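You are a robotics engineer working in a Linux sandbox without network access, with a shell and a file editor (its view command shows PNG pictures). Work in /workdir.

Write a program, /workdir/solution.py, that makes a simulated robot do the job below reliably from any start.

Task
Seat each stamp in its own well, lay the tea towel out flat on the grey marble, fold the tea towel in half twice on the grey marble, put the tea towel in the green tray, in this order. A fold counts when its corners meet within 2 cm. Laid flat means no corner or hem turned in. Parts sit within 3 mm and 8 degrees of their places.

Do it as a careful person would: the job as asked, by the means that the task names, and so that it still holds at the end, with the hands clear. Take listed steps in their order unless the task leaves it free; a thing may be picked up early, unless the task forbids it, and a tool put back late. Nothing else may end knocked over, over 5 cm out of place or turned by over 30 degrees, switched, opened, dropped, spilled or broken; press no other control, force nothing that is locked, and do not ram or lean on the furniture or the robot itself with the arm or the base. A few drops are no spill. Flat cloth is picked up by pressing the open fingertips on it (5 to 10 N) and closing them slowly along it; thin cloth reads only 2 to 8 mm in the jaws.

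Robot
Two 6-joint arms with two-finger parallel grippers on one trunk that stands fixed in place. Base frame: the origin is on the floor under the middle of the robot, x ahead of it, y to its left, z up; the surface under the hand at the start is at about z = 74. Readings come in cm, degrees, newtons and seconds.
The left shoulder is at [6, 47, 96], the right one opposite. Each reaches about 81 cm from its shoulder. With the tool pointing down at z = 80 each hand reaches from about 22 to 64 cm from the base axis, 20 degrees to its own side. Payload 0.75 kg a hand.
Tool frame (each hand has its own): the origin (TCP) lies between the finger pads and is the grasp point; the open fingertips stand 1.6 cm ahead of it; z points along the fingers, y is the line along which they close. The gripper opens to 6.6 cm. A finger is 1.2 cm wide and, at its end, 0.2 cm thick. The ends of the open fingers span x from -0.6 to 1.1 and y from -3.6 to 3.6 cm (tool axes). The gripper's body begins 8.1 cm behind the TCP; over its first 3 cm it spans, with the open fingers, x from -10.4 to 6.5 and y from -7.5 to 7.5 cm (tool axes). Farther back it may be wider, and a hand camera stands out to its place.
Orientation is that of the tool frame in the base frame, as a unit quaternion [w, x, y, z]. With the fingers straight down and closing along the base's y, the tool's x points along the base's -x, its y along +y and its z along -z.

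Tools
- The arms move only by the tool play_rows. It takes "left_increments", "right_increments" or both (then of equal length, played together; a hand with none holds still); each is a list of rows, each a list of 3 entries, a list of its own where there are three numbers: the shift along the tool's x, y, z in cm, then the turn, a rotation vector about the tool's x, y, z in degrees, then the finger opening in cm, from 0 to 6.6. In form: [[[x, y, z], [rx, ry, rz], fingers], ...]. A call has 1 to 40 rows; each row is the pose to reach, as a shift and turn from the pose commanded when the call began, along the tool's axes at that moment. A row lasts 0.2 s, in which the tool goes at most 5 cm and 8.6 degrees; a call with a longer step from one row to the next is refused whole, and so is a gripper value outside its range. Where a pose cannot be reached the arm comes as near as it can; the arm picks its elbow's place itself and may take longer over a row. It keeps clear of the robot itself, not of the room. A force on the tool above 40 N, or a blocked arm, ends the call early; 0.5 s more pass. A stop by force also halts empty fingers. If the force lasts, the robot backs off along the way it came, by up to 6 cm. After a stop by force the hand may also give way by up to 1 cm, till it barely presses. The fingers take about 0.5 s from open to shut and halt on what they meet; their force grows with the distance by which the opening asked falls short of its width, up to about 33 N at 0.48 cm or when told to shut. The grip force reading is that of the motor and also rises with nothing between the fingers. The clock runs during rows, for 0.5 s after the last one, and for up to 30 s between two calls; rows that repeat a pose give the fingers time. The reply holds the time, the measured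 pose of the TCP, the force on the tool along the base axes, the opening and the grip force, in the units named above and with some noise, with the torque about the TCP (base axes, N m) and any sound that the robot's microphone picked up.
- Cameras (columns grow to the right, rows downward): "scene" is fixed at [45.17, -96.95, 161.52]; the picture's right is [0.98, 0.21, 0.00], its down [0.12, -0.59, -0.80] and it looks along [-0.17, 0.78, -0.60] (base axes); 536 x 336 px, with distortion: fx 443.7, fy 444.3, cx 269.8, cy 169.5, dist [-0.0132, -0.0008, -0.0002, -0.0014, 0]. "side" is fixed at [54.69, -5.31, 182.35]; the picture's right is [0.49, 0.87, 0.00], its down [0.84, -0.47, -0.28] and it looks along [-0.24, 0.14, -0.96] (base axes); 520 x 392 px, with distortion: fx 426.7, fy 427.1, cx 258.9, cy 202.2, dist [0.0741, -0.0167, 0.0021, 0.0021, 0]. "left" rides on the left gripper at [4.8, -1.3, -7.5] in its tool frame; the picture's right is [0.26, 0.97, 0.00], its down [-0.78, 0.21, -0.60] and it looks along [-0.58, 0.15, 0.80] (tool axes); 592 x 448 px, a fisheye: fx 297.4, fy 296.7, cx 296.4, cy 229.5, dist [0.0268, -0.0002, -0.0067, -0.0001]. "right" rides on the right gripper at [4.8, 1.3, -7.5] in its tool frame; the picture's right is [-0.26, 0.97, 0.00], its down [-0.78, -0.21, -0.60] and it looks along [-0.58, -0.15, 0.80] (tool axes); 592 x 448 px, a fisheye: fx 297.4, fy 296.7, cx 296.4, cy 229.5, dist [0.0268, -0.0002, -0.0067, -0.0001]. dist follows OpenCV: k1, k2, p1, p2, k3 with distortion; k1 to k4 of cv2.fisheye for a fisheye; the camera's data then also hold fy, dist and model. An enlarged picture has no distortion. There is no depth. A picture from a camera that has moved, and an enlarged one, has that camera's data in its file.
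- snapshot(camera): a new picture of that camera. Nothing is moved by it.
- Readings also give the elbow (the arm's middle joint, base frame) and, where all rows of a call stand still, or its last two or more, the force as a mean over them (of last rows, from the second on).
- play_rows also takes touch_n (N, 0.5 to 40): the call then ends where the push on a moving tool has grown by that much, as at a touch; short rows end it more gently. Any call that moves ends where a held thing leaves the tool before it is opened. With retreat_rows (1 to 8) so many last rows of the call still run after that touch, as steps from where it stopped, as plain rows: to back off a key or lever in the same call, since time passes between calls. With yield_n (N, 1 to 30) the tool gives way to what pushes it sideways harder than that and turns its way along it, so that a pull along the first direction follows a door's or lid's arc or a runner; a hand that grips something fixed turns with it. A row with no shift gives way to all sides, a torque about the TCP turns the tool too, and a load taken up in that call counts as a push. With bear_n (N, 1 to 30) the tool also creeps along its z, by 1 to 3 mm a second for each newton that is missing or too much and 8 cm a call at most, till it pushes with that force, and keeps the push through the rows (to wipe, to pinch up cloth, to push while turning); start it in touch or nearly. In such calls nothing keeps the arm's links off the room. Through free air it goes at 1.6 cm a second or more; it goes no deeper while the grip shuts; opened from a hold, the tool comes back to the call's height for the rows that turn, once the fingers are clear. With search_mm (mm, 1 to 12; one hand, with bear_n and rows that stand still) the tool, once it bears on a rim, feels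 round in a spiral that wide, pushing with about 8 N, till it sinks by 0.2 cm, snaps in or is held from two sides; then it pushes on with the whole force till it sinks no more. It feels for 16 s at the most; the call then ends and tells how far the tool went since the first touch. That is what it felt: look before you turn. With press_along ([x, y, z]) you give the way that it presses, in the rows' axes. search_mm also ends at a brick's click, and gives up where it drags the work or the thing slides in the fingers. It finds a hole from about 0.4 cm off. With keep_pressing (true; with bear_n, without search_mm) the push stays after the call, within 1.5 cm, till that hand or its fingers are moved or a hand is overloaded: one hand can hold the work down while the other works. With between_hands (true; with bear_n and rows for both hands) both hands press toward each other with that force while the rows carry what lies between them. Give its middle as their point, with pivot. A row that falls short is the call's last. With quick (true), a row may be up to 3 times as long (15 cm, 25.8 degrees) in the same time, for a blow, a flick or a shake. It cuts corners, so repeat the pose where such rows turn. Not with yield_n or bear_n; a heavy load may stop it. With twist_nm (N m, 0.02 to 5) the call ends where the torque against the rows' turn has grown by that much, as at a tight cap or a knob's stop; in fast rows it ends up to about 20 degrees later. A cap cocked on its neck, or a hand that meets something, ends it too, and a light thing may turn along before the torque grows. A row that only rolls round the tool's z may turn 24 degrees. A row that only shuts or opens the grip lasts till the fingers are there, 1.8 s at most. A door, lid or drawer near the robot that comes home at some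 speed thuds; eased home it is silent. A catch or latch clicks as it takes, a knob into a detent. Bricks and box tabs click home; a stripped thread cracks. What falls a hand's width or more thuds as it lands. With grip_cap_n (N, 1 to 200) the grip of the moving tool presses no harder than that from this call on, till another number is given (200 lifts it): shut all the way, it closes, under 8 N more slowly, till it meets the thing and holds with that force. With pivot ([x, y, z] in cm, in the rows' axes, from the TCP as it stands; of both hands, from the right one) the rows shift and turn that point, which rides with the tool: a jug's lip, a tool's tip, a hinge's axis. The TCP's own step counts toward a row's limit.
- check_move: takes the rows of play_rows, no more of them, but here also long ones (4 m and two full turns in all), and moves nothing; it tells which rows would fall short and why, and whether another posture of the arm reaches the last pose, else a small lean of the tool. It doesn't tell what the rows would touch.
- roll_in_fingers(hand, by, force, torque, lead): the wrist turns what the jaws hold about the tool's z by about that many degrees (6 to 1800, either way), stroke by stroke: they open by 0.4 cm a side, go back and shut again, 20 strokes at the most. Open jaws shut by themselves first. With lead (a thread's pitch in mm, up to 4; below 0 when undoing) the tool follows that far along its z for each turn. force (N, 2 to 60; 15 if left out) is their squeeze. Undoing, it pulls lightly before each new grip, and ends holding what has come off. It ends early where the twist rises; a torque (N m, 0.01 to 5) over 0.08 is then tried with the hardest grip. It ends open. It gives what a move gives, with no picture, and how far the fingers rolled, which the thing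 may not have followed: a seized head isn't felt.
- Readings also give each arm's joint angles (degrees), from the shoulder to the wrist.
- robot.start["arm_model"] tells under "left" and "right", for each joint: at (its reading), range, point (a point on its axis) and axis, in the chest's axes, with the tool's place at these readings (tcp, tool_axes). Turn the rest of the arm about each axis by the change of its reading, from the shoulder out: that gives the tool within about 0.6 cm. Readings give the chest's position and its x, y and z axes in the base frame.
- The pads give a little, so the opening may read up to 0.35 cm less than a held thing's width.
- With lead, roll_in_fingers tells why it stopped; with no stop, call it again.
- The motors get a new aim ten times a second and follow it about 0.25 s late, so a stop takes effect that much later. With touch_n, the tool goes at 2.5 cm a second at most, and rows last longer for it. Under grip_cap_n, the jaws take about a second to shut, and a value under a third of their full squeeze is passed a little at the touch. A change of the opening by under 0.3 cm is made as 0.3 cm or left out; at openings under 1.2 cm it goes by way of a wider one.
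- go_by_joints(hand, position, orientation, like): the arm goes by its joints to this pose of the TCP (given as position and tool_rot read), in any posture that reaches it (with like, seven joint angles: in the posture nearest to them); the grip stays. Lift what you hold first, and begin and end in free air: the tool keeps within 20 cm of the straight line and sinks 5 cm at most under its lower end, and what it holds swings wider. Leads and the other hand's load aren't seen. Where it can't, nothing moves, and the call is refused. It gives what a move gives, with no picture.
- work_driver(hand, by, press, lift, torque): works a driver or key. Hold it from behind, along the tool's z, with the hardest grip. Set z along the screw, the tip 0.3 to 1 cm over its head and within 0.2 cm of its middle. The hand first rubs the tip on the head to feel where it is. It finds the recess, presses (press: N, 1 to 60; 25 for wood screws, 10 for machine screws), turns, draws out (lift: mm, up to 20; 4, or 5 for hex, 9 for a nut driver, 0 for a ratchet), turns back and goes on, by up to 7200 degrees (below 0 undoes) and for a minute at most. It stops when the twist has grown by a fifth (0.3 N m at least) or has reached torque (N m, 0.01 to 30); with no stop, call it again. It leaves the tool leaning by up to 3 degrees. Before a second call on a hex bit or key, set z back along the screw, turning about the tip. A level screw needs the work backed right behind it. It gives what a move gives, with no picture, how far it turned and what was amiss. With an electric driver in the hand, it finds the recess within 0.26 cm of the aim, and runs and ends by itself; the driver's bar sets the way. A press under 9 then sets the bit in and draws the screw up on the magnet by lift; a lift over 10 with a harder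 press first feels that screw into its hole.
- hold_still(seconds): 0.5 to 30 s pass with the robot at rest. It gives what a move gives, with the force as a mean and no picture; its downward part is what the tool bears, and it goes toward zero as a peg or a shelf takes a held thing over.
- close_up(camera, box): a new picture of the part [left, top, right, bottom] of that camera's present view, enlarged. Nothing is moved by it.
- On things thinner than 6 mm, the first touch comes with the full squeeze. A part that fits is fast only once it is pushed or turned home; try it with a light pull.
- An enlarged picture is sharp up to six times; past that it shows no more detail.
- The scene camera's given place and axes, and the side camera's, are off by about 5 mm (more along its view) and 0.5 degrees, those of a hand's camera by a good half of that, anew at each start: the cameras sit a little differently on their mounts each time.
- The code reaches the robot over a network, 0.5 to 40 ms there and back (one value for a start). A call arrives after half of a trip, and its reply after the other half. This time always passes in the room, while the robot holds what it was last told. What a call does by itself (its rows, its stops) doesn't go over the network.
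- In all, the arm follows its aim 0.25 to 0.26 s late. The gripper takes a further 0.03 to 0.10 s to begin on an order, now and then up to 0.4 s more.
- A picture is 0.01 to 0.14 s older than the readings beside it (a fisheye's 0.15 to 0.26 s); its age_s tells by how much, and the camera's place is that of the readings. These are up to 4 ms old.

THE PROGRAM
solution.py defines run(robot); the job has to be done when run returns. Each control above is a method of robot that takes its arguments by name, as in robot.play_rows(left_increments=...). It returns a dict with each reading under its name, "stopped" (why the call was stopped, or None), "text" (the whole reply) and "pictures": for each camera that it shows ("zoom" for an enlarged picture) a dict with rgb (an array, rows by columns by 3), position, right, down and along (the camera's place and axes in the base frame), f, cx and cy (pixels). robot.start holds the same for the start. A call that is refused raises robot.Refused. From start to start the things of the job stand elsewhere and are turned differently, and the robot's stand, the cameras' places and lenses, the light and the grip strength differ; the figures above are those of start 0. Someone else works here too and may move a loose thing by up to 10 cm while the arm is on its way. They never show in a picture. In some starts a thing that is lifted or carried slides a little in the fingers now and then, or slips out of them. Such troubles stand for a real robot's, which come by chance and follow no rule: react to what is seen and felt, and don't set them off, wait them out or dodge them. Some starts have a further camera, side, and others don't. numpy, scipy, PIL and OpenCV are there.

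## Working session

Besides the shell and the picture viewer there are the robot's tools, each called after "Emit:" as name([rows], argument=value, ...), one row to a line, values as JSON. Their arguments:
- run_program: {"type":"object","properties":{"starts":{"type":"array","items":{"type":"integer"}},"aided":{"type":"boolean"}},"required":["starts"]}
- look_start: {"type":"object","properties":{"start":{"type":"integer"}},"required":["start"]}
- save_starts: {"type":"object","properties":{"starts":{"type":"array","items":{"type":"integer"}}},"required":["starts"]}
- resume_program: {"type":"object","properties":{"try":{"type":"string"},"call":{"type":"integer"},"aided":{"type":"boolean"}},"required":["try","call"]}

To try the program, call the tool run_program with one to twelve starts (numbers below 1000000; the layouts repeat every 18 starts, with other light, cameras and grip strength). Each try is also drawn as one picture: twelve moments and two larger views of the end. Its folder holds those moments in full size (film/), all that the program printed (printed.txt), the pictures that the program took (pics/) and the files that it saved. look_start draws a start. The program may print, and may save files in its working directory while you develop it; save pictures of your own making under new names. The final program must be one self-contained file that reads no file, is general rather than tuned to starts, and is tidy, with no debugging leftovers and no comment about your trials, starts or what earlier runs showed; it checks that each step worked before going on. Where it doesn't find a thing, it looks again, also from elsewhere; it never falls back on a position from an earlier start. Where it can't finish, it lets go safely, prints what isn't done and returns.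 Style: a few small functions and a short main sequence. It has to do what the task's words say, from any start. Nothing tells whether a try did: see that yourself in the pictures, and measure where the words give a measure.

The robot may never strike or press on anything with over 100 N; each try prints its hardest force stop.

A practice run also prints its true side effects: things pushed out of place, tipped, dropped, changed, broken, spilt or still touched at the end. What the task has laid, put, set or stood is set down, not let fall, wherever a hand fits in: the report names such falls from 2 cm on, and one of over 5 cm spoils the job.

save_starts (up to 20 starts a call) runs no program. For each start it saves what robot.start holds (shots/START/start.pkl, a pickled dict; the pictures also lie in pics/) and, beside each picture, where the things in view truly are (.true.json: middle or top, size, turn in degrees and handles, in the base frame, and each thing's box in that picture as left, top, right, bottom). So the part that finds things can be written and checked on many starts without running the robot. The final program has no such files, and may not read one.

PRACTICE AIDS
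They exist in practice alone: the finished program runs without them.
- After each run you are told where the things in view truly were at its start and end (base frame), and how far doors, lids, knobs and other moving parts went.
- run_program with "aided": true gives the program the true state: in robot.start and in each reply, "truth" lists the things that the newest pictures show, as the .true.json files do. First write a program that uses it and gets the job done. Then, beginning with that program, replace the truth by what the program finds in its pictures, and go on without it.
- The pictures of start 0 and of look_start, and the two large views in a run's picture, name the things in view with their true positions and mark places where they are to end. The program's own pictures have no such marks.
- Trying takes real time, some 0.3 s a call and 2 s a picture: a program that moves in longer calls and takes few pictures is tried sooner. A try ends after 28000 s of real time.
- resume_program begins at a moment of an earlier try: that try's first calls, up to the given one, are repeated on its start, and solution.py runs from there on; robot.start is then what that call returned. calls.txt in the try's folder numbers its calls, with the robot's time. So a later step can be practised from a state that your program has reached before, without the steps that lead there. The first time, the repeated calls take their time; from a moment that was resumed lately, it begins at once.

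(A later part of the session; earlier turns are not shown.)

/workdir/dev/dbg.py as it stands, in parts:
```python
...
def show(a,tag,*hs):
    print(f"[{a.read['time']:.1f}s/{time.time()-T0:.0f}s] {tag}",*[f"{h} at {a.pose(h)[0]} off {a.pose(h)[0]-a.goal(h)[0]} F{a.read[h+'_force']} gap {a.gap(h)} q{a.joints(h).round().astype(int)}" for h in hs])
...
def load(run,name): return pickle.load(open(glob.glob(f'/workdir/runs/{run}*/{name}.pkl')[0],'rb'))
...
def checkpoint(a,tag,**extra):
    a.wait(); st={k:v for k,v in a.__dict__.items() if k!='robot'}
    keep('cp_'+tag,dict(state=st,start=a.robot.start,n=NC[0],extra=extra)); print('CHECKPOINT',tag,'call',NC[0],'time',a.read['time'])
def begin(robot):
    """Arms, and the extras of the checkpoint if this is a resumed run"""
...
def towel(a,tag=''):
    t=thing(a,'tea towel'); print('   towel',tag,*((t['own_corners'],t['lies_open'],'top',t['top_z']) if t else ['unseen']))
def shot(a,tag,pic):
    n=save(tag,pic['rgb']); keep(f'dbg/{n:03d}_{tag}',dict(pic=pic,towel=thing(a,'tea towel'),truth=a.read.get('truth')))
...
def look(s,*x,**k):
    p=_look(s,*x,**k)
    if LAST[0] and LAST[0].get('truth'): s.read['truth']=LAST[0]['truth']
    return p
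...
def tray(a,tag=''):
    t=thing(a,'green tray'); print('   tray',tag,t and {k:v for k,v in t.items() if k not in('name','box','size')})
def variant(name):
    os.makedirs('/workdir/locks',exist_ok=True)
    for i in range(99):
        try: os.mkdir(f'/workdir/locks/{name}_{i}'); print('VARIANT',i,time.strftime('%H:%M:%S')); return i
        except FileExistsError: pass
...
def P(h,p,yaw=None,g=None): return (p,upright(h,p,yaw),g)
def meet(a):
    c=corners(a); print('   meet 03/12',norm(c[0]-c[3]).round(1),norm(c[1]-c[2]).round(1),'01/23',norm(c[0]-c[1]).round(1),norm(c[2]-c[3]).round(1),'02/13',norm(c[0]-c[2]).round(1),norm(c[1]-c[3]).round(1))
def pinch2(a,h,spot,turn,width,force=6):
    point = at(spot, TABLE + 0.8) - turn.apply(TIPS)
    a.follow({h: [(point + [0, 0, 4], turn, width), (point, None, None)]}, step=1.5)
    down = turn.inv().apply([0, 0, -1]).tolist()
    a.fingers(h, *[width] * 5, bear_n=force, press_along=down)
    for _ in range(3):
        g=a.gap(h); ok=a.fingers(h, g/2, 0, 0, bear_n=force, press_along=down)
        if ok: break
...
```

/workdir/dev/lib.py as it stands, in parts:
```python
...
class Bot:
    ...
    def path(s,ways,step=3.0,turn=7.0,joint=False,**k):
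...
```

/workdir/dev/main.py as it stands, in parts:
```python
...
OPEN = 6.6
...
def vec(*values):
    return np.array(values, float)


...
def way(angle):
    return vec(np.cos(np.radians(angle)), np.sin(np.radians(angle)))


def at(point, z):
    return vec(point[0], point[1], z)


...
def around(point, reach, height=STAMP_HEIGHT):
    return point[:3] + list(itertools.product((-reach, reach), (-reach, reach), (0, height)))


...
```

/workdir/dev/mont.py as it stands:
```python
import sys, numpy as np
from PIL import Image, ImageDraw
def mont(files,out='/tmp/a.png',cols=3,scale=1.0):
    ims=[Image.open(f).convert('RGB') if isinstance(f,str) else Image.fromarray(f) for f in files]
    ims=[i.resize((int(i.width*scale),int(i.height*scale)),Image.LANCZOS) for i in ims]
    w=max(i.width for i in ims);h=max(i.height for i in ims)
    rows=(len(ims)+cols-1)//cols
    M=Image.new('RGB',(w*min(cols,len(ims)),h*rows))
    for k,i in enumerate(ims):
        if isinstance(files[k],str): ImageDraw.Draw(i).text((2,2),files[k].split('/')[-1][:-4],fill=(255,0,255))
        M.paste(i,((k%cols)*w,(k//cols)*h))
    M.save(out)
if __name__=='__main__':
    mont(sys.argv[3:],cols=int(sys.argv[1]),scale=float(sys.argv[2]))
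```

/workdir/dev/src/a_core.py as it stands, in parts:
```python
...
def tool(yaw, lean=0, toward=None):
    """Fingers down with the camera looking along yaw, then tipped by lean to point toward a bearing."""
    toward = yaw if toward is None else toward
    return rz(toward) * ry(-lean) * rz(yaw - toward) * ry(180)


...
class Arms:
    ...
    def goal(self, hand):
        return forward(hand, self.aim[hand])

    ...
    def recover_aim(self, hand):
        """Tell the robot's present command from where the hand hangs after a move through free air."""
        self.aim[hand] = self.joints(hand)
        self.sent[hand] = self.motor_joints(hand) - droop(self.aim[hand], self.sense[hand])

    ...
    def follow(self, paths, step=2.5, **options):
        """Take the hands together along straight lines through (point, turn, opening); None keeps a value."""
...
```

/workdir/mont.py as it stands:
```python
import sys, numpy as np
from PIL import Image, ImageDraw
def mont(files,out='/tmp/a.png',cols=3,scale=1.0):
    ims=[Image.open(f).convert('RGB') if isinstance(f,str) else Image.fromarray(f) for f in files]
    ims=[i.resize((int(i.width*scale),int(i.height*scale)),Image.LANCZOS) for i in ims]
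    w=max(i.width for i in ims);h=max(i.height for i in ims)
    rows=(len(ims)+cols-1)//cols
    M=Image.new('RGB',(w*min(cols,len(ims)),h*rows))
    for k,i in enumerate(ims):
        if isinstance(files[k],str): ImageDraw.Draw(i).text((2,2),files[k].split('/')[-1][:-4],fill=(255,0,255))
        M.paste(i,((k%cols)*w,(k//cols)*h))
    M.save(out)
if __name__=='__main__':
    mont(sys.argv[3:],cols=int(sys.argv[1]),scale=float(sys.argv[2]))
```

```bash
cd /workdir; cat dev/src/b_stampsee.py dev/src/c_stamps.py; cat dev/build.py dev/layouts.py | head -60
```

```text
# ---------------------------------------------------------------- seeing stamps and wells

def ring(rx, ry_, count=24, start=0):
    return way(start + np.arange(count) * 360 / count).T * [rx, ry_]


# name: outline of the foot as it lies in its well, the turn after which it looks the same, the well in the holder
STAMPS = {
    "oblong": (ring(1.71, 2.99, 4, 45), 180, (-2.8, -6.4)),
    "three-sided": (ring(2.485, 2.485, 3), 120, (-3.1, 6.2)),
    "round": (ring(1.75, 1.75), 1, (2.7, 7.5)),
    "square": (ring(2.205, 2.205, 4, 45), 90, (2.7, 2.5)),
    "six-sided": (ring(1.95, 1.95, 6, 30), 60, (2.7, -2.5)),
    "oval": (ring(2.17, 1.355), 180, (2.7, -7.5)),
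    "diamond": (ring(1.68, 2.58, 4), 180, (-2.8, 0)),
}
# logarithms of red and of blue over green, in shade and in glare
TINTS = {
    "oblong": [(0.44, 0.1), (0.25, 0.13)],
    "three-sided": [(0.55, -0.8), (0.4, -0.58)],
    "round": [(0.9, -0.1), (0.7, -0.03)],
    "square": [(-0.37, 0.4)],
    "six-sided": [(0.18, -0.95), (0.0, -0.55)],
    "oval": [(-0.46, -0.45), (-0.35, -0.33)],
    "diamond": [(0.37, 0.52)],
    "other": [(0, 0), (0.08, -0.06), (0.19, -0.2), (0.3, -0.17), (0.25, -0.38), (-0.58, 0.1)],
}
BOARD, RIM, WELL_FLOOR = TABLE + 1.0, TABLE + 2.7, TABLE + 1.8
FOOT, STAMP_HEIGHT, KNOB, CLEARANCE = 1.18, 4.27, 1.05, 0.1


def tints(rgb):
    """Which of TINTS each pixel has; -1 where it is too dark or too glaring to tell."""
    smooth = cv2.GaussianBlur(np.asarray(rgb), (0, 0), 0.8)
    level = np.log(smooth + np.float32(10))
    brightest = smooth.max(2)
    chroma = (level[..., ::2] - level[..., 1:2]) * np.interp(brightest, (200, 245), (1, 1.4))[..., None]
    label = np.argmin([np.min([norm(chroma - np.float32(tint)) for tint in shades], 0) for shades in TINTS.values()], 0)
    plain = label == len(STAMPS)
    return np.where((brightest < np.where(plain, 70, 35)) | (plain & (brightest > 250) & (smooth.min(2) < 215)), -1, label)


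def prism(outline, *heights):
    return np.vstack([np.c_[outline, np.full(len(outline), z)] for z in heights])


def stamp_solids(name, sunk=False):
    knob = np.vstack([prism(ring(KNOB, KNOB), FOOT, STAMP_HEIGHT - 0.2), prism(ring(KNOB - 0.15, KNOB - 0.15), STAMP_HEIGHT)])
    return [prism(STAMPS[name][0], RIM - WELL_FLOOR if sunk else 0, FOOT), knob]


def well_rim(name):
    """The opening of a well, in the holder's frame."""
    foot, _, centre = STAMPS[name]
    sides = np.roll(foot, -1, 0) - foot
    outward = sides[:, ::-1] * [1, -1] / norm(sides)[:, None]
    before = np.roll(outward, 1, 0)
    return prism(foot + centre + CLEARANCE * (outward + before) / (1 + (outward * before).sum(1))[:, None], 0)


def placed(points, pose):
    """Points of a thing at a pose: x, y, z, turn about the vertical, tilts about x and y."""
    return (Rot.from_rotvec(np.radians([pose[4], pose[5], 0])) * rz(pose[3])).apply(points) + pose[:3]


def outside(picture, solids, pose, spots):
    """How many pixels each spot lies outside of the thing's silhouette."""
    depths = []
    for solid in solids:
        corners = project(picture, placed(solid, pose))
        hull = corners[cv2.convexHull(np.float32(corners), returnPoints=False).ravel()]
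        sides = np.roll(hull, -1, 0) - hull
        outward = sides[:, ::-1] * [1, -1] / np.maximum(norm(sides), 1e-9)[:, None]
        depths.append((spots @ outward.T - (hull * outward).sum(1)).max(1))
    return np.min(depths, 0)


def outline(mask, hidden=None):
    """Pixels along the edge of a mask, but for those where something may cover it."""
    spots = np.vstack([np.zeros((0, 2), int)] + [c[:, 0] for c in cv2.findContours(
        np.uint8(mask), cv2.RETR_EXTERNAL, cv2.CHAIN_APPROX_NONE)[0]])
    hidden = np.pad((np.zeros_like(mask) if hidden is None else hidden)[1:-1, 1:-1], 1, constant_values=True)
    spots = spots[cv2.dilate(np.uint8(hidden), np.ones((7, 7)))[spots[:, 1], spots[:, 0]] == 0]
    return spots[::max(1, len(spots) // 250)].astype(float)


def fit_outline(picture, solids, spots, guesses, freedom):
    """The pose at which the silhouette runs along the spots, and the share of them that it then meets."""
    if len(spots) < 20:
        return guesses[0], 0.0
    pixel = (guesses[0][:3] - picture["position"]) @ picture["along"] / picture["f"]

    def misses(pose):
        return (outside(picture, solids, pose, spots) + 0.5) * pixel

    def refined(guess, pose, tolerances):
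        for tolerance in tolerances:
            trust = 1 / np.sqrt(1 + (misses(pose) / tolerance) ** 2)
            pose = least_squares(lambda p: np.r_[trust * misses(p), 0.1 * (p - guess) / freedom], pose, max_nfev=3).x
        return pose

    guess, pose = min(((g, refined(g, g, (1, 0.3))) for g in guesses), key=lambda c: np.minimum(np.abs(misses(c[1])), 0.2).sum())
    pose = refined(guess, pose, (0.15, 0.07, 0.04, 0.03))
    return pose, np.mean(np.abs(misses(pose)) < max(0.07, 1.2 * pixel))


def patch_near(picture, mask, point, reach):
    """The parts of a mask that come within some cm of the sight line to a point."""
    spot = project(picture, point)
    rows, columns = np.indices(mask.shape)
    near = np.hypot(columns - spot[0], rows - spot[1]) < reach * picture["f"] / ((point - picture["position"]) @ picture["along"])
    parts = ndimage.label(ndimage.binary_opening(mask, np.ones((3, 3))))[0]
    sizes = np.bincount(parts[near], minlength=parts.max() + 1)
    sizes[0] = 0
    return (sizes > 0.15 * sizes.max())[parts]


def see_stamp(picture, name, guess, freedom, any_turn=False, sunk=False, fingers=None):
    """Pose of a stamp near a guess, and how well it fits the picture; fingers is the tool's pose if it holds it."""
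    label, own = tints(picture["rgb"]), list(STAMPS).index(name)
    mask = patch_near(picture, label == own, guess[:3] + vec(0, 0, 1.5), 2.5)
    hidden = np.uint8(ndimage.binary_opening((label != own) & (label != len(STAMPS)), np.ones((5, 5))))
    if sunk and mask.any():
        brightness = picture["rgb"].max(2)
        mask = ndimage.binary_opening(mask & (brightness > 0.55 * np.median(brightness[mask])), np.ones((3, 3)))
        hidden[label < 0] = 0
    if fingers is not None:
        behind = [[0.75, -6, 1.75], [0.75, 6, 1.75], [0, 6, -3], [0, -6, -3]]
        cv2.fillPoly(hidden, [np.int32(project(picture, fingers[0] + fingers[1].apply(behind)))], 1)
    turns = np.arange(0, STAMPS[name][1], 30) if any_turn else [0]
    return fit_outline(picture, stamp_solids(name, sunk), outline(mask, hidden > 0),
                       [guess + vec(0, 0, 0, turn, 0, 0) for turn in turns], vec(*freedom))


def well_place(holder, name):
    return placed(at(STAMPS[name][2], 0), holder)


def see_wells(picture, holder, names, freedom):
    """Pose of the holder from the rims of these empty wells, and how well they fit the picture."""
    label = tints(picture["rgb"])
    level = np.log(cv2.GaussianBlur(np.asarray(picture["rgb"]), (0, 0), 0.8) + np.float32(10))
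    spots = []
    for name in names:
        rim, centre = well_rim(name), at(STAMPS[name][2], 0)
        inner, outer = (cv2.fillPoly(np.zeros(label.shape, np.uint8), [np.int32(project(picture, placed(
            rim + grow * (rim - centre) / norm(rim - centre)[:, None], holder)))], 1) > 0 for grow in (0.3, 0.8))
        wood = outer & ~inner & (label == len(STAMPS))
        if wood.sum() > 50:
            unlike = level - np.median(level[wood], 0)
            hole = outer & ((unlike.mean(2) < -0.3) | (np.ptp(unlike, axis=2) > 0.22))
            hole = patch_near(picture, ndimage.binary_closing(hole, np.ones((3, 3))), well_place(holder, name), 1)
            spots.append(outline(hole, ~outer))
    return fit_outline(picture, [well_rim(name) for name in names], np.vstack([np.zeros((0, 2))] + spots), [holder], vec(*freedom))
def colour_spots(picture):
    """Name and place of each patch that has a stamp's colour and about its size."""
    eye = picture["position"]
    points = grid(eye - 35, eye + 35, RIM, 5)
    label = tints(redraw(picture, points))
    spots = []
    for index, name in enumerate(STAMPS):
        parts, count = ndimage.label(ndimage.binary_opening(label == index, np.ones((3, 3))))
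        for part in range(1, count + 1):
            patch = points[parts == part]
            if 2.5 < len(patch) / 25 < 30 and np.ptp(patch, axis=0).max() < 9 and norm(patch.mean(0) - eye) < 1.7 * (eye[2] - RIM):
                spots.append((name, patch.mean(0)))
    return spots


def holder_among(spots):
    """The pose of the holder that puts most wells at spots of their colours; None unless five are."""
    best, most = None, 4.0
    for (one, here), (two, there) in itertools.combinations(spots, 2):
        if one != two:
            turn = bearing(there - here) - bearing(np.subtract(STAMPS[two][2], STAMPS[one][2]))
            holder = np.r_[here - rz(turn).apply(at(STAMPS[one][2], 0)), wrap(turn), 0, 0]
            score = sum(max(0, 1 - (norm(place - well_place(holder, name)) / 2) ** 2) for name, place in spots)
            if score > most:
                best, most = holder, score
    return best


def around(point, reach, height=STAMP_HEIGHT):
    return point[:3] + list(itertools.product((-reach, reach), (-reach, reach), (0, height)))


# ---------------------------------------------------------------- seating the stamps

STAMP_HAND = "right"
GRASP_HEIGHT = 3.3
CARRY_HEIGHT = WELL_FLOOR + STAMP_HEIGHT + 0.9


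def view_from_above(arms, hand, point, height, spin=0, near=None):
    """A picture in which the point shows clear of the fingers; enlarged to what is near it, if that is given."""
    yaw = heading(hand, point) + spin
    place = at(point[:2] + 1.5 * way(yaw), height)
    turn = upright(hand, place, yaw)
    if norm(arms.goal(hand)[0] - place) > 25:
        arms.jump(hand, place, turn)
    else:
        arms.follow({hand: [(at(arms.goal(hand)[0], max(arms.goal(hand)[0][2], 84)), None, None), (place, turn, None)]})
    return arms.look(hand, near)


def measure_holder(arms, holder, empty):
    """Pose of the holder from a close look at its empty wells; None if it is not about there."""
    picture = view_from_above(arms, STAMP_HAND, holder, 93, 0, around(holder, 10, 0))
    for _ in range(3):
        holder, fit = see_wells(picture, holder, empty, (2, 2, 0.02, 10, 0.01, 0.01))
    return holder if fit > 0.5 else None


def find_holder(arms, empty, last=None):
    """Pose of the holder: where it last was, or else sought along the worktop."""
    holder = None if last is None else measure_holder(arms, last, empty)
    for y in (-22, -8, -36, 6):
        if holder is None:
            rough = holder_among(colour_spots(view_from_above(arms, STAMP_HAND, vec(43, y), 99, 60)))
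            holder = None if rough is None else measure_holder(arms, rough, empty)
    if holder is None:
        raise Trouble("the stamp holder was not found")
    return holder


def loose_stamps(arms, holder, wanted):
    """Rough places of the stamps on and about the board, from as many views as it takes to see the wanted one."""
    board, places = holder[:3] - [13, 0, 0], {}
    for offset, spin in (((0, 0), 0), ((0, -7), 60), ((4, 10), -30), ((12, 0), 0), ((0, -14), 0), ((-3, 16), 0)):
        spots = colour_spots(view_from_above(arms, STAMP_HAND, board[:2] + offset, 99, spin))
        for name, place in sorted(spots, key=lambda spot: norm(spot[1] - board)):
            if norm(place - well_place(holder, name)) > 2.5 and np.abs(place - board).max() < 21:
                places.setdefault(name, place)
        if wanted in places:
            break
    return places


def measure_stamp(arms, name, place):
    """Pose of a standing stamp from a close look."""
    for _ in range(2):
        guess = vec(*place[:2], BOARD, 0, 0, 0)
        picture = view_from_above(arms, STAMP_HAND, place, 85.5, 0, around(guess, 4))
        place, fit = see_stamp(picture, name, guess, (3, 3, 1, 30, 1, 1), any_turn=True)
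        if fit > 0.5 and norm((place - guess)[:2]) < 1.5:
            if abs(place[2] - BOARD) < 0.45 and norm(place[4:]) < 4:
                place = see_stamp(picture, name, vec(*place[:2], BOARD, place[3], 0, 0), (1, 1, 0.01, 10, 0.01, 0.01))[0]
            return place
        if fit < 0.3:
            break
    raise Trouble(f"the {name} stamp was not seen standing where it was expected")


def grasp_turn(name, stamp, holder):
    """How to take the stamp so that the hand also reaches the well with the stamp lined up."""
    well, period = well_place(holder, name), STAMPS[name][1]
    twist = wrap(holder[3] - stamp[3], period)
    twists = (0, 30, -30) if period == 1 else (twist, twist - np.sign(twist) * period)
    for lean, spin, twist in itertools.product((0, 10, 15, 20, 25, 30), (0, 25, -25, 50, -50), twists):
        placing = tool(heading(STAMP_HAND, well) + spin, lean)
        taking = rz(-twist) * placing
        poses = [(at(place, z), turn) for place, turn in ((stamp, taking), (well, placing)) for z in (78, 85)]
        if all(room(STAMP_HAND, *pose) > 6 and inverse(STAMP_HAND, *pose)[4] > 15 for pose in poses):
            return taking, twist
    raise Trouble(f"the {name} stamp is out of reach")


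def take_stamp(arms, name, stamp, turn):
    """Grip the knob and lift the stamp clear of the others; gives the tool's pose at the grip."""
    hand, knob = STAMP_HAND, stamp[:3] + [0, 0, GRASP_HEIGHT]
    arms.follow({hand: [(knob + [0, 0, 5], turn, 3.8), (knob + [0, 0, 3.2], None, None)]})
    if not arms.sink(hand, knob):
        raise Trouble(f"the fingers met something over the {name} stamp")
    arms.fingers(hand, 3.0, 2.4, 0, 0)
    grasp = arms.pose(hand)
    if abs(arms.gap(hand) - 2 * KNOB) > 0.5 or not arms.move(hand, at(knob, CARRY_HEIGHT + GRASP_HEIGHT), step=1.5):
        raise Trouble(f"the {name} stamp did not stay in the fingers")
    return grasp


def ridden(pose, old, new):
    """Pose of a thing after the tool that holds it has gone from one pose to another."""
    turn = new[1] * old[1].inv()
    whole = turn * Rot.from_rotvec(np.radians([pose[4], pose[5], 0])) * rz(pose[3])
    up = whole.apply([0, 0, 1])
    tilt = np.arccos(np.clip(up[2], -1, 1)) * unit([-up[1], up[0], 0])
    spin = bearing((Rot.from_rotvec(-tilt) * whole).apply([1, 0, 0]))
    return np.r_[new[0] + turn.apply(pose[:3] - old[0]), spin, np.degrees(tilt[:2])]


def tool_for(pose, held, point, spin):
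    """Pose of the tool that stands a thing, seen at a pose with the tool at held, upright at a point."""
    turn = rz(spin) * Rot.from_rotvec(-np.radians([pose[4], pose[5], 0]))
    return point + turn.apply(held[0] - pose[:3]), turn * held[1]


def inspect_held(arms, name, stamp, held, twist, well):
    """Carry the stamp to where it hides its well from the camera, and see how it sits in the fingers."""
    hand = STAMP_HAND
    point, turn = tool_for(stamp, held, at(well, CARRY_HEIGHT), twist)
    sight = carried(arms.camera(hand), arms.pose(hand), (point, turn))["position"] - at(well, CARRY_HEIGHT)
    point = point + at(sight, 0) * (CARRY_HEIGHT - WELL_FLOOR) / sight[2]
    arms.follow({hand: [(at(arms.goal(hand)[0], point[2]), None, None), (point, turn, None)]}, step=2)
    arms.wait()
    guess, held = ridden(stamp, held, arms.pose(hand)), arms.pose(hand)
    if arms.gap(hand) < KNOB:
        raise Trouble(f"the {name} stamp slipped out of the fingers")
    return (*see_stamp(arms.look(hand, around(guess, 3.2)), name, guess, (1, 1, 0.2, 10, 0.5, 0.5), fingers=held), held)


def press_home(arms, seat, turn):
    """Lower the held stamp until the tool is at seat. False if it meets something above that."""
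    hand, hover = STAMP_HAND, seat + [0, 0, RIM - WELL_FLOOR + 0.35]
    arms.move(hand, seat + [0, 0, 4.5], turn)
    if arms.sink(hand, hover) and arms.lower_onto(hand, hover, turn):
        arms.shift(hand, seat - hover - [0, 0, 0.25], step=0.3)
    return arms.pose(hand)[0][2] < seat[2] + 0.45 and arms.gap(hand) > KNOB


def let_go_stamp(arms):
    arms.fingers(STAMP_HAND, 2.4, 3.2, 3.2)
    arms.shift(STAMP_HAND, vec(0, 0, 5), step=1.5)
    arms.fingers(STAMP_HAND, OPEN)


def seat_stamp(arms, name, stamp, holder, spare):
    """Put a stamp into its well; if it will not go in, stand it at the spare place."""
    hand, well = STAMP_HAND, well_place(holder, name)
    turn, twist = grasp_turn(name, stamp, holder)
    taken = held = take_stamp(arms, name, stamp, turn)
    for _ in range(2):
        stamp, fit, held = inspect_held(arms, name, stamp, held, twist, well)
        twist = wrap(holder[3] - stamp[3], STAMPS[name][1])
        if fit > 0.5 and press_home(arms, *tool_for(stamp, held, at(well, WELL_FLOOR), twist)):
            return let_go_stamp(arms)
    point = at(spare, BOARD + GRASP_HEIGHT)
    arms.follow({hand: [(at(arms.goal(hand)[0], held[0][2]), None, None), (at(point, held[0][2]), taken[1], None),
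                        (point + [0, 0, 3], None, None)]})
    arms.sink(hand, point - [0, 0, 0.3])
    raise Trouble(f"the {name} stamp did not go into its well")


def is_seated(arms, name, holder):
    guess = np.r_[at(well_place(holder, name), WELL_FLOOR), holder[3:]]
    picture = view_from_above(arms, STAMP_HAND, guess, 86, 0, around(guess, 3.5))
    stamp, fit = see_stamp(picture, name, guess, (1, 1, 1, 10, 1, 1), sunk=True)
    return fit > 0.5 and norm((stamp - guess)[:2]) < 0.45 and stamp[2] < WELL_FLOOR + 0.5 and norm(stamp[4:]) < 6


def seat_stamps(arms):
    """Seat every stamp; gives the names of those that are not."""
    todo, places, first, holder = list(STAMPS), {}, {}, None
    for name in list(STAMPS) * 4:
        if name not in todo:
            continue
        holder = find_holder(arms, todo, holder)
        try:
            if name not in places:
                places = {**places, **loose_stamps(arms, holder, name)}
            stamp = measure_stamp(arms, name, places.pop(name, well_place(holder, name)))
            seat_stamp(arms, name, stamp, holder, first.setdefault(name, stamp))
            if is_seated(arms, name, holder):
                todo.remove(name)
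        except Trouble as trouble:
            print(f"{trouble}; looking again")
            let_go_stamp(arms)
            holder = None
    return todo
import glob
open('/workdir/dev/main.py','w').write('\n\n'.join(open(f).read() for f in sorted(glob.glob('/workdir/dev/src/*.py'))))
import json,glob,numpy as np
def things(s):
    T={}
    for f in glob.glob(f'/workdir/shots/{s}/pics/*.true.json'):
        d=json.load(open(f)); d=d if isinstance(d,list) else d.get('things',d)
        for t in d: T[t['name']]=t
    return T
if __name__=='__main__':
  for L in range(18):
    T={}
    for s in [L]+[s for s in range(100,160) if s%18==L]:
        for k,v in things(s).items(): T.setdefault(k,v)
    tr=T.get('green tray'); m=T['grey marble']['top']; 
    c=np.array(tr['centre'][:2]); a=np.radians(tr['yaw']+90); u=np.array([np.cos(a),np.sin(a)]); v=np.array([-u[1],u[0]])
    e=[c-10.25*v+k*13.5*u for k in(-1,1)]
    print(L,'yc',m[1],'tray',(c-[0,m[1]]).round(1),round(tr['yaw']+90),'edge',(e[0]-[0,m[1]]).round(1),(e[1]-[0,m[1]]).round(1),'board',T['drying board']['centre'][1]-m[1]+11, 'towel',(np.array(T['tea towel']['own_corners'])[:,:2]-[0,m[1]]).round().astype(int).tolist())
```

```bash
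cd /workdir; ls runs/047_start13 runs/047_start13/dbg; cat runs/047_start13/log.txt; python3 - <<'E'
import json
t=json.load(open('shots/13/pics/000_scene.true.json'))
for x in (t if isinstance(t,list) else t.get('things',t)):
    if 'towel' in str(x) or 'tray' in str(x) or 'marble' in str(x): print(x)
E
nproc; free -g
```

```text
runs/047_start13:
calls.txt
cp_fold2.pkl
dbg
film
film.png
log.txt
pics
printed.txt
solution.py

runs/047_start13/dbg:
001_fold2.jpg
001_fold2.pkl
002_ironed.jpg
002_ironed.pkl
resumed /workdir/runs/037_start13/cp_hang2.pkl
   towel  [[32.1, 9.4, 74.1], [29.7, 10.0, 74.7], [29.7, 9.5, 74.8], [30.7, 9.6, 74.2]] 0.24 top 78.5
   meet 03/12 1.4 0.5 01/23 2.5 1.2 02/13 2.5 1.2
   towel  [[32.1, 9.4, 74.1], [29.7, 10.0, 74.7], [29.7, 9.5, 74.8], [30.7, 9.6, 74.2]] 0.26 top 76.2
   meet 03/12 1.4 0.5 01/23 2.5 1.2 02/13 2.5 1.2
CHECKPOINT fold2 call 158 time 284.8
   towel 75.3 [[32.1, 9.4, 74.1], [29.7, 10.0, 74.7], [29.7, 9.5, 74.8], [30.7, 9.6, 74.2]] 0.26 top 76.2
   meet 03/12 1.4 0.5 01/23 2.5 1.2 02/13 2.5 1.2
   towel 74.9 [[32.1, 9.4, 74.1], [29.7, 9.9, 74.8], [29.7, 9.5, 74.7], [30.7, 9.6, 74.2]] 0.26 top 76.2
   meet 03/12 1.4 0.4 01/23 2.5 1.1 02/13 2.5 1.2
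{'name': 'tea towel', 'centre': [41.3, 16.9, 75.7], 'corners': [[33.0, 26.4, 74.2], [40.6, 2.8, 74.1], [47.1, 6.4, 74.1], [43.5, 28.2, 75.4]], 'top_z': 79.0, 'own_corners': [[40.6, 2.8, 74.1], [47.1, 16.2, 74.1], [35.8, 28.5, 74.1], [44.8, 20.7, 77.6]], 'lies_open': 0.21, 'box': [197, 176, 269, 235]}
{'name': 'grey marble', 'top': [41.0, 15.0, 74.0], 'size': [50.0, 38.0], 'yaw': -90.0}
{'name': 'towel tray', 'top': [40.9, 48.0, 74.4], 'size': [19.1, 25.6], 'yaw': -95.0}
{'name': 'green tray', 'centre': [40.9, 48.0, 75.1], 'size': [20.5, 27.0, 2.2], 'yaw': -95.0, 'tilt': 0, 'foot_top_z': [74.0, 76.2], 'box': [214, 236, 358, 340]}
2
               total        used        free      shared  buff/cache   available
Mem:               3           0           3           0           0           3
Swap:              0           0           0
```

```bash
cd /workdir; python3 dev/mont.py 3 0.7 runs/047_start13/dbg/001_fold2.jpg runs/043_start13/dbg/*.jpg runs/044_start13/dbg/*.jpg; cat runs/043_start13/log.txt runs/044_start13/log.txt | cut -c1-200; cat runs/044_start13/solution.py
```

```text
resumed /workdir/runs/035_start13/cp_fold1.pkl
VARIANT 0 03:03:03
[253.2s/13s] up left at [36.53 33.09 78.17] off [0. 0. 0.] F[-0.9, 0.8, -8.1] gap 0.16 q[ 25  19 124   0  36  25]
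   towel  [[39.7, 33.6, 77.5], [40.7, -7.1, 74.6], [40.1, -7.6, 74.4], [39.7, 36.3, 74.5]] 0.49 top 77.7
   towel  [[39.6, 10.7, 90.0], [40.7, -7.1, 74.6], [40.1, -7.6, 74.4], [44.4, 27.2, 74.1]] 0.39 top 90.3
   towel  [[39.5, -7.2, 76.7], [40.5, -9.8, 74.5], [39.9, -10.2, 74.4], [48.9, 15.6, 74.1]] 0.36 top 77.0
[263.0s/43s] down left at [36.52 -6.49 77.12] off [-0.13  0.01  0.18] F[-9.0, 18.1, 3.8] gap 0.16 q[60 60 48  0 60 61]
   towel  [[39.7, -8.1, 74.6], [40.5, -9.8, 74.4], [39.9, -10.2, 74.3], [49.0, 15.6, 74.1]] 0.37 top 77.0
   meet 03/12 25.5 0.7 01/23 1.9 27.4 02/13 2.1 26.8
CHECKPOINT fold2 call 157 time 270.2
resumed /workdir/runs/035_start13/cp_fold1.pkl
VARIANT 1 03:04:40
[253.7s/15s] up left at [33.51 33.   78.25] off [0. 0. 0.] F[-0.9, 0.4, -8.7] gap 0.18 q[ 27  16 130   0  33  27]
   towel  [[39.1, 35.0, 76.0], [40.4, -8.3, 74.6], [39.8, -8.7, 74.4], [39.3, 35.8, 74.4]] 0.5 top 77.0
   towel  [[38.9, 9.1, 88.1], [40.4, -8.3, 74.6], [39.8, -8.7, 74.4], [43.8, 21.6, 74.1]] 0.38 top 89.3
   towel  [[39.4, -8.0, 74.5], [40.6, -9.8, 74.5], [40.0, -10.3, 74.3], [41.5, 14.4, 74.1]] 0.3 top 76.9
[263.4s/47s] down left at [33.9  -6.59 76.97] off [0.18 0.04 0.02] F[-9.4, 18.5, 3.7] gap 0.18 q[63 60 47  0 65 64]
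   towel  [[39.5, -7.9, 74.5], [40.6, -9.8, 74.5], [40.0, -10.3, 74.3], [41.5, 14.4, 74.1]] 0.3 top 76.9
   meet 03/12 22.4 0.8 01/23 2.2 24.7 02/13 2.5 24.2
CHECKPOINT fold2 call 157 time 270.7
import sys; sys.path.insert(0,'/workdir/dev')
from dbg import *
def run(robot):
    a,cp=begin(robot); yc=cp['yc']; h='left'; v=variant('e43')
    side,d,H=[(3.5,1.6,15),(6.5,1.6,15)][v]
    c=corners(a)[:,:2]; src=c[3]; dst=(c[1]+c[2])/2; l=unit(src-dst); w=vec(l[1],-l[0]); o=1.2
    spot=src-side*w-(d-o)/2*l; turn=tool(bearing(w)); a.jump(h,at(spot,86),turn)
    pinch2(a,h,spot,turn,d+o); a.shift(h,at(-2*l,2.5)); a.recover_aim(h); show(a,'up',h); towel(a)
    shot(a,'grip',a.look(h,around(a.pose(h)[0]-[0,0,3],4,4)))
    end=dst-side*w+2*l; s0=src-side*w-2*l; yaw=bearing(w)
    a.follow({h:[TP(h,at(s0+(end-s0)*0.35,74+H*0.9),yaw),TP(h,at(s0+(end-s0)*0.55,74+H),yaw)]},step=1.5); towel(a); a.robot.snapshot(camera='scene')
    a.follow({h:[TP(h,at(s0+(end-s0)*0.8,74+H*0.55),yaw),TP(h,at(end,75.3),yaw)]},step=1.2); towel(a); show(a,'down',h)
    a.follow({h:[(None,None,1.5),(None,None,1.5),(None,None,1.5),TP(h,at(end-2*l,76.3),yaw),TP(h,at(end-3*l,81),yaw)]},step=0.8); towel(a); meet(a)
    a.follow({h:[P(h,vec(35,4,95),-30,OPEN)]}); shot(a,'fold2',a.look(h,around(vec(32,2,74),14,1))); checkpoint(a,'fold2',yc=yc)
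```

View /tmp/a.png

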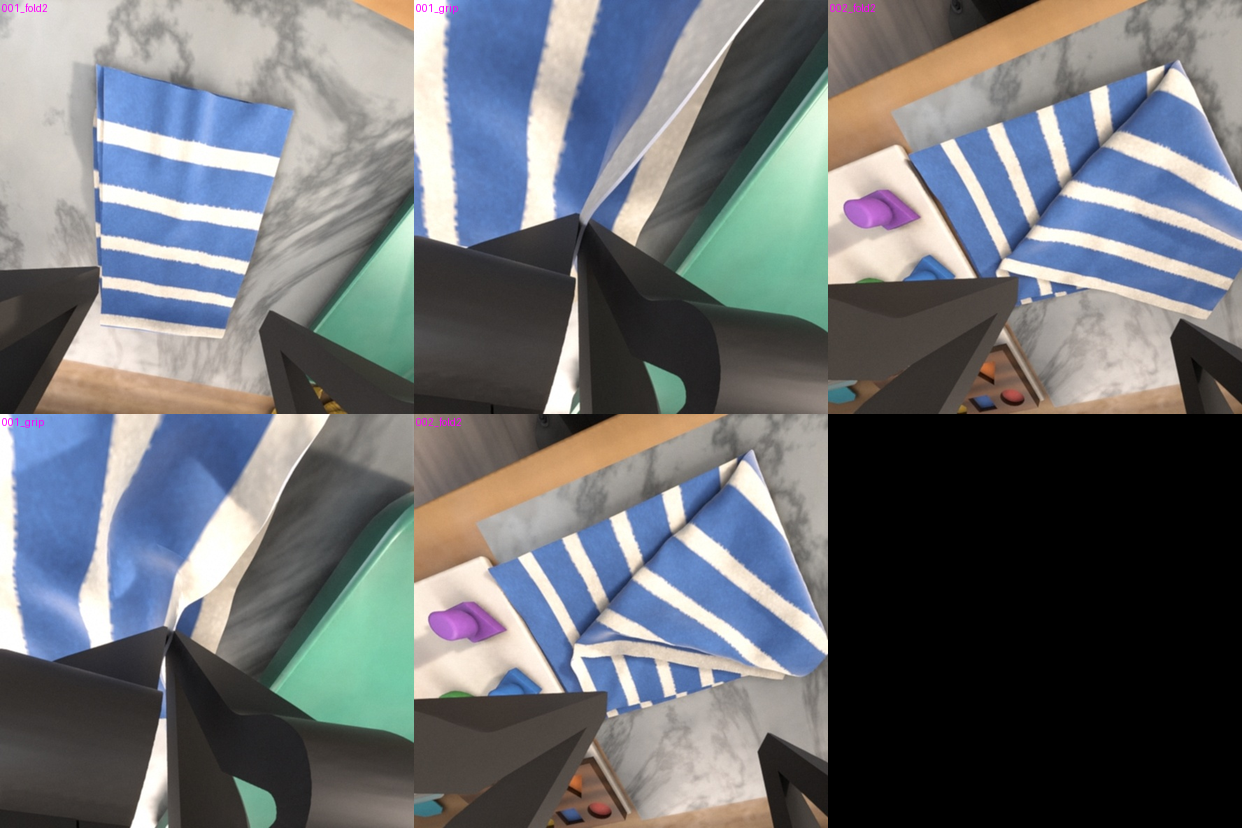

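```bash
cd /workdir
cat > solution.py <<'E'
import sys; sys.path.insert(0,'/workdir/dev')
from dbg import *
def run(robot):
    a,cp=begin(robot); yc=cp['yc']; h='left'; v=variant('e48')
    T=vec(40.9,48); u=way(-5)
    def rel(): a.follow({h:[(None,None,2.5),(None,None,2.5),(None,None,4),(a.goal(h)[0]+[0,0,7],None,None)]},step=1); towel(a,'released'); meet(a); tray(a)
    if v==0:   # corner end
        spot=vec(34,17); turn=tool(-90); a.follow({h:[(at(spot,84),turn,6.4)]}); pinch2(a,h,spot,turn,6.4,10); towel(a,'pinched'); show(a,'p',h)
        a.follow({h:[P(h,vec(40,17,88),-90),P(h,vec(44,17,101),-90)]},step=2); a.recover_aim(h); towel(a,'hang'); show(a,'up',h); a.robot.snapshot(camera='scene')
        a.follow({h:[P(h,at(T+9*u,101),-95),P(h,at(T+8*u,94),-95)]},step=2); towel(a,'touch')
        a.follow({h:[P(h,at(T-4*u,81),-95),P(h,at(T-7.5*u,77.8),-95)]},step=1.2); towel(a,'down'); rel()
    if v in(1,2):   # centre
        spot=vec(40,17); yaw=(0,-90)[v-1]; turn=tool(yaw); a.follow({h:[(at(spot,84),turn,6.4)]}); pinch2(a,h,spot,turn,6.4,10); towel(a,'pinched'); show(a,'p',h)
        a.follow({h:[P(h,vec(40,17,90),yaw)]},step=1.5); a.recover_aim(h); towel(a,'hang'); show(a,'up',h); a.robot.snapshot(camera='scene')
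        if v==1:
            a.follow({h:[P(h,at(T,90),yaw-5),P(h,at(T,83),yaw-5)]},step=2); towel(a,'touch')
            a.follow({h:[P(h,at(T,76.6),yaw-5)]},step=0.8); towel(a,'down')
            a.follow({h:[(None,None,2),(None,None,4),(None,None,6.4),(None,None,6.4),(a.goal(h)[0]+[0,0,7],None,None)]},step=1); towel(a,'released'); meet(a); tray(a)
        else:
            a.follow({h:[P(h,at(T,90),yaw-5),P(h,at(T,86),yaw-5)]},step=2); towel(a,'touch')
            a.follow({h:[P(h,at(T,76.6),yaw-5)]},step=0.8); towel(a,'down'); rel()
    if v==3:   # crest
        spot=vec(47,17); turn=tool(-90); a.follow({h:[(at(spot,84),turn,6.4)]}); pinch2(a,h,spot,turn,6.4,10); towel(a,'pinched'); show(a,'p',h)
        a.follow({h:[P(h,vec(44,17,86),-90),P(h,vec(36,17,100),-90)]},step=2); a.recover_aim(h); towel(a,'hang'); show(a,'up',h)
        a.follow({h:[P(h,at(T-16*u,100),-95),P(h,at(T-16*u,93),-95)]},step=2); towel(a,'touch'); a.robot.snapshot(camera='scene')
        a.follow({h:[P(h,at(T-4*u,82),-95),P(h,at(T+7.5*u,77.8),-95)]},step=1.2); towel(a,'down'); rel()
    a.follow({h:[P(h,at(T,95),0,OPEN)]}); shot(a,'tray',a.look(h,around(at(T,74),15,1))); towel(a); checkpoint(a,'tray',yc=yc)
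E
```

```text
(no output)
```

Emit:
resume_program(try="047_start13", call=158, aided=true)

```text
start 13: the program ran to its end; ended at 320 s after 13 calls; force stops 0; side effects: none; picture: runs/048_start13/film.png
truly, at the start (base frame, cm): round biscuit stamp middle [28.0, -28.7, 77.2], turned -90.0 degrees; square biscuit stamp middle [34.5, -14.3, 77.2], turned -65.0 degrees; six-sided biscuit stamp middle [40.4, -13.6, 77.2], turned 109.0 degrees; oval biscuit stamp middle [34.5, -21.5, 77.2], turned -40.0 degrees; three-sided biscuit stamp middle [35.0, -29.1, 77.2], turned -125.0 degrees; diamond biscuit stamp middle [28.0, -14.3, 77.2], turned -120.0 degrees; oblong biscuit stamp middle [40.7, -21.5, 77.2], turned -80.0 degrees; tea towel middle [41.3, 16.9, 75.7], its own corners [[40.6, 2.8, 74.1], [47.1, 16.2, 74.1], [35.8, 28.5, 74.1], [44.8, 20.7, 77.6]], 21% lying open; grey marble top [41.0, 15.0, 74.0], turned -90.0 degrees; towel tray top [40.9, 48.0, 74.4], turned -95.0 degrees; drying board middle [40.5, -21.5, 74.5], turned -90.0 degrees; green tray middle [40.9, 48.0, 75.1], turned -95.0 degrees; stamp holder middle [50.8, -21.5, 75.8], turned -90.0 degrees; skinning box front clip middle [37.0, -35.1, 74.6], turned to 0.0 degrees (shut 0.0, open 90.0)
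truly, at the end (base frame, cm): round biscuit stamp middle [28.0, -28.7, 77.2], turned -90.0 degrees; square biscuit stamp middle [34.5, -14.3, 77.2], turned -65.0 degrees; six-sided biscuit stamp middle [40.4, -13.6, 77.2], turned 109.0 degrees; oval biscuit stamp middle [34.5, -21.5, 77.2], turned -40.0 degrees; three-sided biscuit stamp middle [35.0, -29.1, 77.2], turned -125.0 degrees; diamond biscuit stamp middle [28.0, -14.3, 77.2], turned -120.0 degrees; oblong biscuit stamp middle [40.7, -21.5, 77.2], turned -80.0 degrees; tea towel middle [38.0, 49.0, 75.4], its own corners [[31.5, 41.9, 74.6], [27.9, 43.7, 74.9], [28.1, 43.1, 74.5], [31.9, 42.4, 74.5]], 22% lying open; grey marble top [41.0, 15.0, 74.0], turned -90.0 degrees; towel tray top [40.9, 48.0, 74.4], turned -95.0 degrees; green tray middle [40.9, 48.0, 75.1], turned -95.0 degrees; grid middle [30.5, -64.0, 76.4], turned -90.0 degrees; yellow t-shirt middle [65.4, 49.7, 77.1], its own corners (two of the hem, then the upper outer ends) [[68.6, 50.8, 74.9], [66.0, 51.5, 74.1], [59.6, 58.3, 74.1], [68.1, 39.7, 74.2]], the middle of its top edge [61.0, 48.0, 74.2], 21% lying open; red setting ring middle [40.5, 72.5, 74.5], turned -90.0 degrees; skinning box back clip middle [37.0, -49.9, 74.6], turned to 0.0 degrees (shut 0.0, open 90.0); skinning box right clip middle [26.7, -42.5, 74.6], turned to 0.0 degrees (shut 0.0, open 90.0)
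truly, parts that move: skinning box front clip turns from 0 (shut) to 90 (open) degrees: 0 at the start, 0 to 0 on the way, 0 at the end; skinning box back clip turns from 0 (shut) to 90 (open) degrees: 0 at the start, 0 to 0 on the way, 0 at the end; skinning box right clip turns from 0 (shut) to 90 (open) degrees: 0 at the start, 0 to 0 on the way, 0 at the end
```

Emit:
resume_program(try="047_start13", call=158, aided=true)

```text
start 13: the program ran to its end; ended at 313 s after 13 calls; force stops 0; side effects: none; picture: runs/049_start13/film.png
truly, at the start (base frame, cm): round biscuit stamp middle [28.0, -28.7, 77.2], turned -90.0 degrees; square biscuit stamp middle [34.5, -14.3, 77.2], turned -65.0 degrees; six-sided biscuit stamp middle [40.4, -13.6, 77.2], turned 109.0 degrees; oval biscuit stamp middle [34.5, -21.5, 77.2], turned -40.0 degrees; three-sided biscuit stamp middle [35.0, -29.1, 77.2], turned -125.0 degrees; diamond biscuit stamp middle [28.0, -14.3, 77.2], turned -120.0 degrees; oblong biscuit stamp middle [40.7, -21.5, 77.2], turned -80.0 degrees; tea towel middle [41.3, 16.9, 75.7], its own corners [[40.6, 2.8, 74.1], [47.1, 16.2, 74.1], [35.8, 28.5, 74.1], [44.8, 20.7, 77.6]], 21% lying open; grey marble top [41.0, 15.0, 74.0], turned -90.0 degrees; towel tray top [40.9, 48.0, 74.4], turned -95.0 degrees; drying board middle [40.5, -21.5, 74.5], turned -90.0 degrees; green tray middle [40.9, 48.0, 75.1], turned -95.0 degrees; stamp holder middle [50.8, -21.5, 75.8], turned -90.0 degrees; skinning box front clip middle [37.0, -35.1, 74.6], turned to 0.0 degrees (shut 0.0, open 90.0)
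truly, at the end (base frame, cm): round biscuit stamp middle [28.0, -28.7, 77.2], turned -90.0 degrees; square biscuit stamp middle [34.5, -14.3, 77.2], turned -65.0 degrees; six-sided biscuit stamp middle [40.4, -13.6, 77.2], turned 109.0 degrees; oval biscuit stamp middle [34.5, -21.5, 77.2], turned -40.0 degrees; three-sided biscuit stamp middle [35.0, -29.1, 77.2], turned -125.0 degrees; diamond biscuit stamp middle [28.0, -14.3, 77.2], turned -120.0 degrees; oblong biscuit stamp middle [40.7, -21.5, 77.2], turned -80.0 degrees; tea towel middle [41.0, 47.6, 75.6], its own corners [[33.0, 45.4, 74.5], [32.2, 39.9, 74.5], [34.9, 39.4, 75.4], [32.0, 43.8, 74.5]], 22% lying open; grey marble top [41.0, 15.0, 74.0], turned -90.0 degrees; towel tray top [40.9, 47.9, 74.4], turned -95.0 degrees; green tray middle [40.9, 47.9, 75.1], turned -95.0 degrees; grid middle [30.5, -64.0, 76.4], turned -90.0 degrees; yellow t-shirt middle [65.4, 49.7, 77.1], its own corners (two of the hem, then the upper outer ends) [[68.6, 50.8, 74.9], [66.0, 51.5, 74.1], [59.6, 58.3, 74.1], [68.1, 39.7, 74.2]], the middle of its top edge [61.0, 48.0, 74.2], 21% lying open; red setting ring middle [40.5, 72.5, 74.5], turned -90.0 degrees; skinning box back clip middle [37.0, -49.9, 74.6], turned to 0.0 degrees (shut 0.0, open 90.0); skinning box right clip middle [26.7, -42.5, 74.6], turned to 0.0 degrees (shut 0.0, open 90.0)
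truly, parts that move: skinning box front clip turns from 0 (shut) to 90 (open) degrees: 0 at the start, 0 to 0 on the way, 0 at the end; skinning box back clip turns from 0 (shut) to 90 (open) degrees: 0 at the start, 0 to 0 on the way, 0 at the end; skinning box right clip turns from 0 (shut) to 90 (open) degrees: 0 at the start, 0 to 0 on the way, 0 at the end
```

```bash
cd /workdir; cat runs/048*/log.txt runs/049*/log.txt | cut -c1-200; python3 dev/mont.py 2 0.8 runs/048*/dbg/*.jpg runs/049*/dbg/*.jpg
```

```text
resumed /workdir/runs/047_start13/cp_fold2.pkl
VARIANT 0 03:21:51
   towel pinched [[33.6, 10.4, 76.0], [29.9, 12.1, 75.1], [30.4, 10.7, 74.5], [33.1, 10.2, 74.7]] 0.21 top 78.2
[298.4s/91s] p left at [33.97 16.65 76.03] off [0. 0. 0.] F[-0.1, 1.6, 15.5] gap 0.69 q[ 47  32 106   0  42 -43]
   towel hang [[44.4, 10.2, 98.5], [41.6, 10.9, 98.4], [42.1, 10.3, 98.0], [43.9, 10.3, 97.2]] 0.09 top 102.1
[301.8s/110s] up left at [ 43.94  16.97 100.56] off [0. 0. 0.] F[-12.8, 9.7, -5.2] gap 0.6 q[ 38  25  64   0  90 -52]
   towel touch [[48.6, 40.7, 91.9], [46.0, 41.6, 91.9], [46.4, 40.9, 91.5], [48.1, 40.8, 90.7]] 0.08 top 95.6
   towel down [[32.8, 42.1, 76.2], [30.0, 43.2, 76.0], [30.2, 42.5, 75.8], [32.8, 42.2, 75.0]] 0.2 top 80.3
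   towel released [[31.5, 41.9, 74.6], [27.9, 43.7, 74.9], [28.1, 43.1, 74.5], [31.9, 42.4, 74.5]] 0.22 top 78.7
   meet 03/12 0.6 0.7 01/23 4.0 3.9 02/13 3.6 4.2
   tray  {'centre': [40.9, 48.0, 75.1], 'yaw': -95.0, 'tilt': 0, 'foot_top_z': [74.0, 76.2]}
   towel  [[31.5, 41.9, 74.6], [27.9, 43.7, 74.9], [28.1, 43.1, 74.5], [31.9, 42.4, 74.5]] 0.22 top 78.7
CHECKPOINT tray call 171 time 319.8
resumed /workdir/runs/047_start13/cp_fold2.pkl
VARIANT 1 03:25:03
   towel pinched [[33.2, 9.8, 74.1], [31.2, 10.2, 74.8], [30.7, 9.7, 74.8], [31.7, 9.9, 74.2]] 0.22 top 77.1
[292.3s/25s] p left at [40.52 17.02 75.95] off [0. 0. 0.] F[-2.0, 2.8, 13.8] gap 1.06 q[41 38 94  0 48 41]
   towel hang [[33.7, 14.4, 80.0], [35.0, 10.2, 81.9], [35.5, 10.6, 80.7], [34.2, 12.4, 80.8]] 0.1 top 90.0
[294.8s/38s] up left at [39.99 17.07 89.26] off [0. 0. 0.] F[0.4, 0.0, -7.3] gap 0.46 q[41 24 88  0 68 42]
   towel touch [[34.3, 45.6, 74.5], [35.3, 41.5, 75.9], [35.8, 41.8, 74.7], [34.6, 43.8, 74.8]] 0.1 top 84.0
   towel down [[33.5, 46.5, 74.5], [34.9, 40.5, 74.5], [37.2, 40.9, 74.9], [32.7, 45.1, 74.7]] 0.17 top 79.1
   towel released [[33.0, 45.4, 74.5], [32.2, 39.9, 74.5], [34.9, 39.4, 75.4], [32.0, 43.8, 74.5]] 0.22 top 78.0
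   meet 03/12 1.9 2.9 01/23 5.6 5.3 02/13 6.4 3.9
   tray  {'centre': [40.9, 47.9, 75.1], 'yaw': -95.0, 'tilt': 0, 'foot_top_z': [74.0, 76.2]}
   towel  [[33.0, 45.4, 74.5], [32.2, 39.9, 74.5], [34.9, 39.4, 75.4], [32.0, 43.8, 74.5]] 0.22 top 78.0
CHECKPOINT tray call 171 time 313.2
```

View /tmp/a.png

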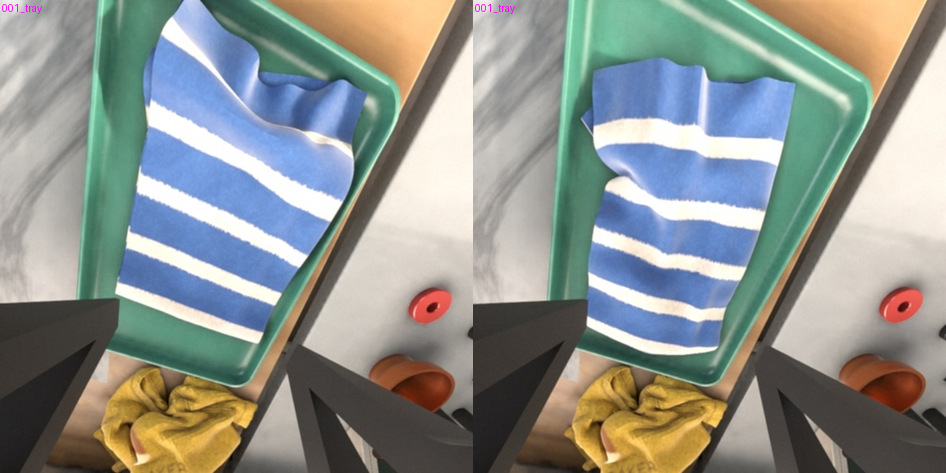

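```bash
cd /workdir; ls locks | grep e48; mkdir -p locks/e48_2
```

```text
e48_0
e48_1
```

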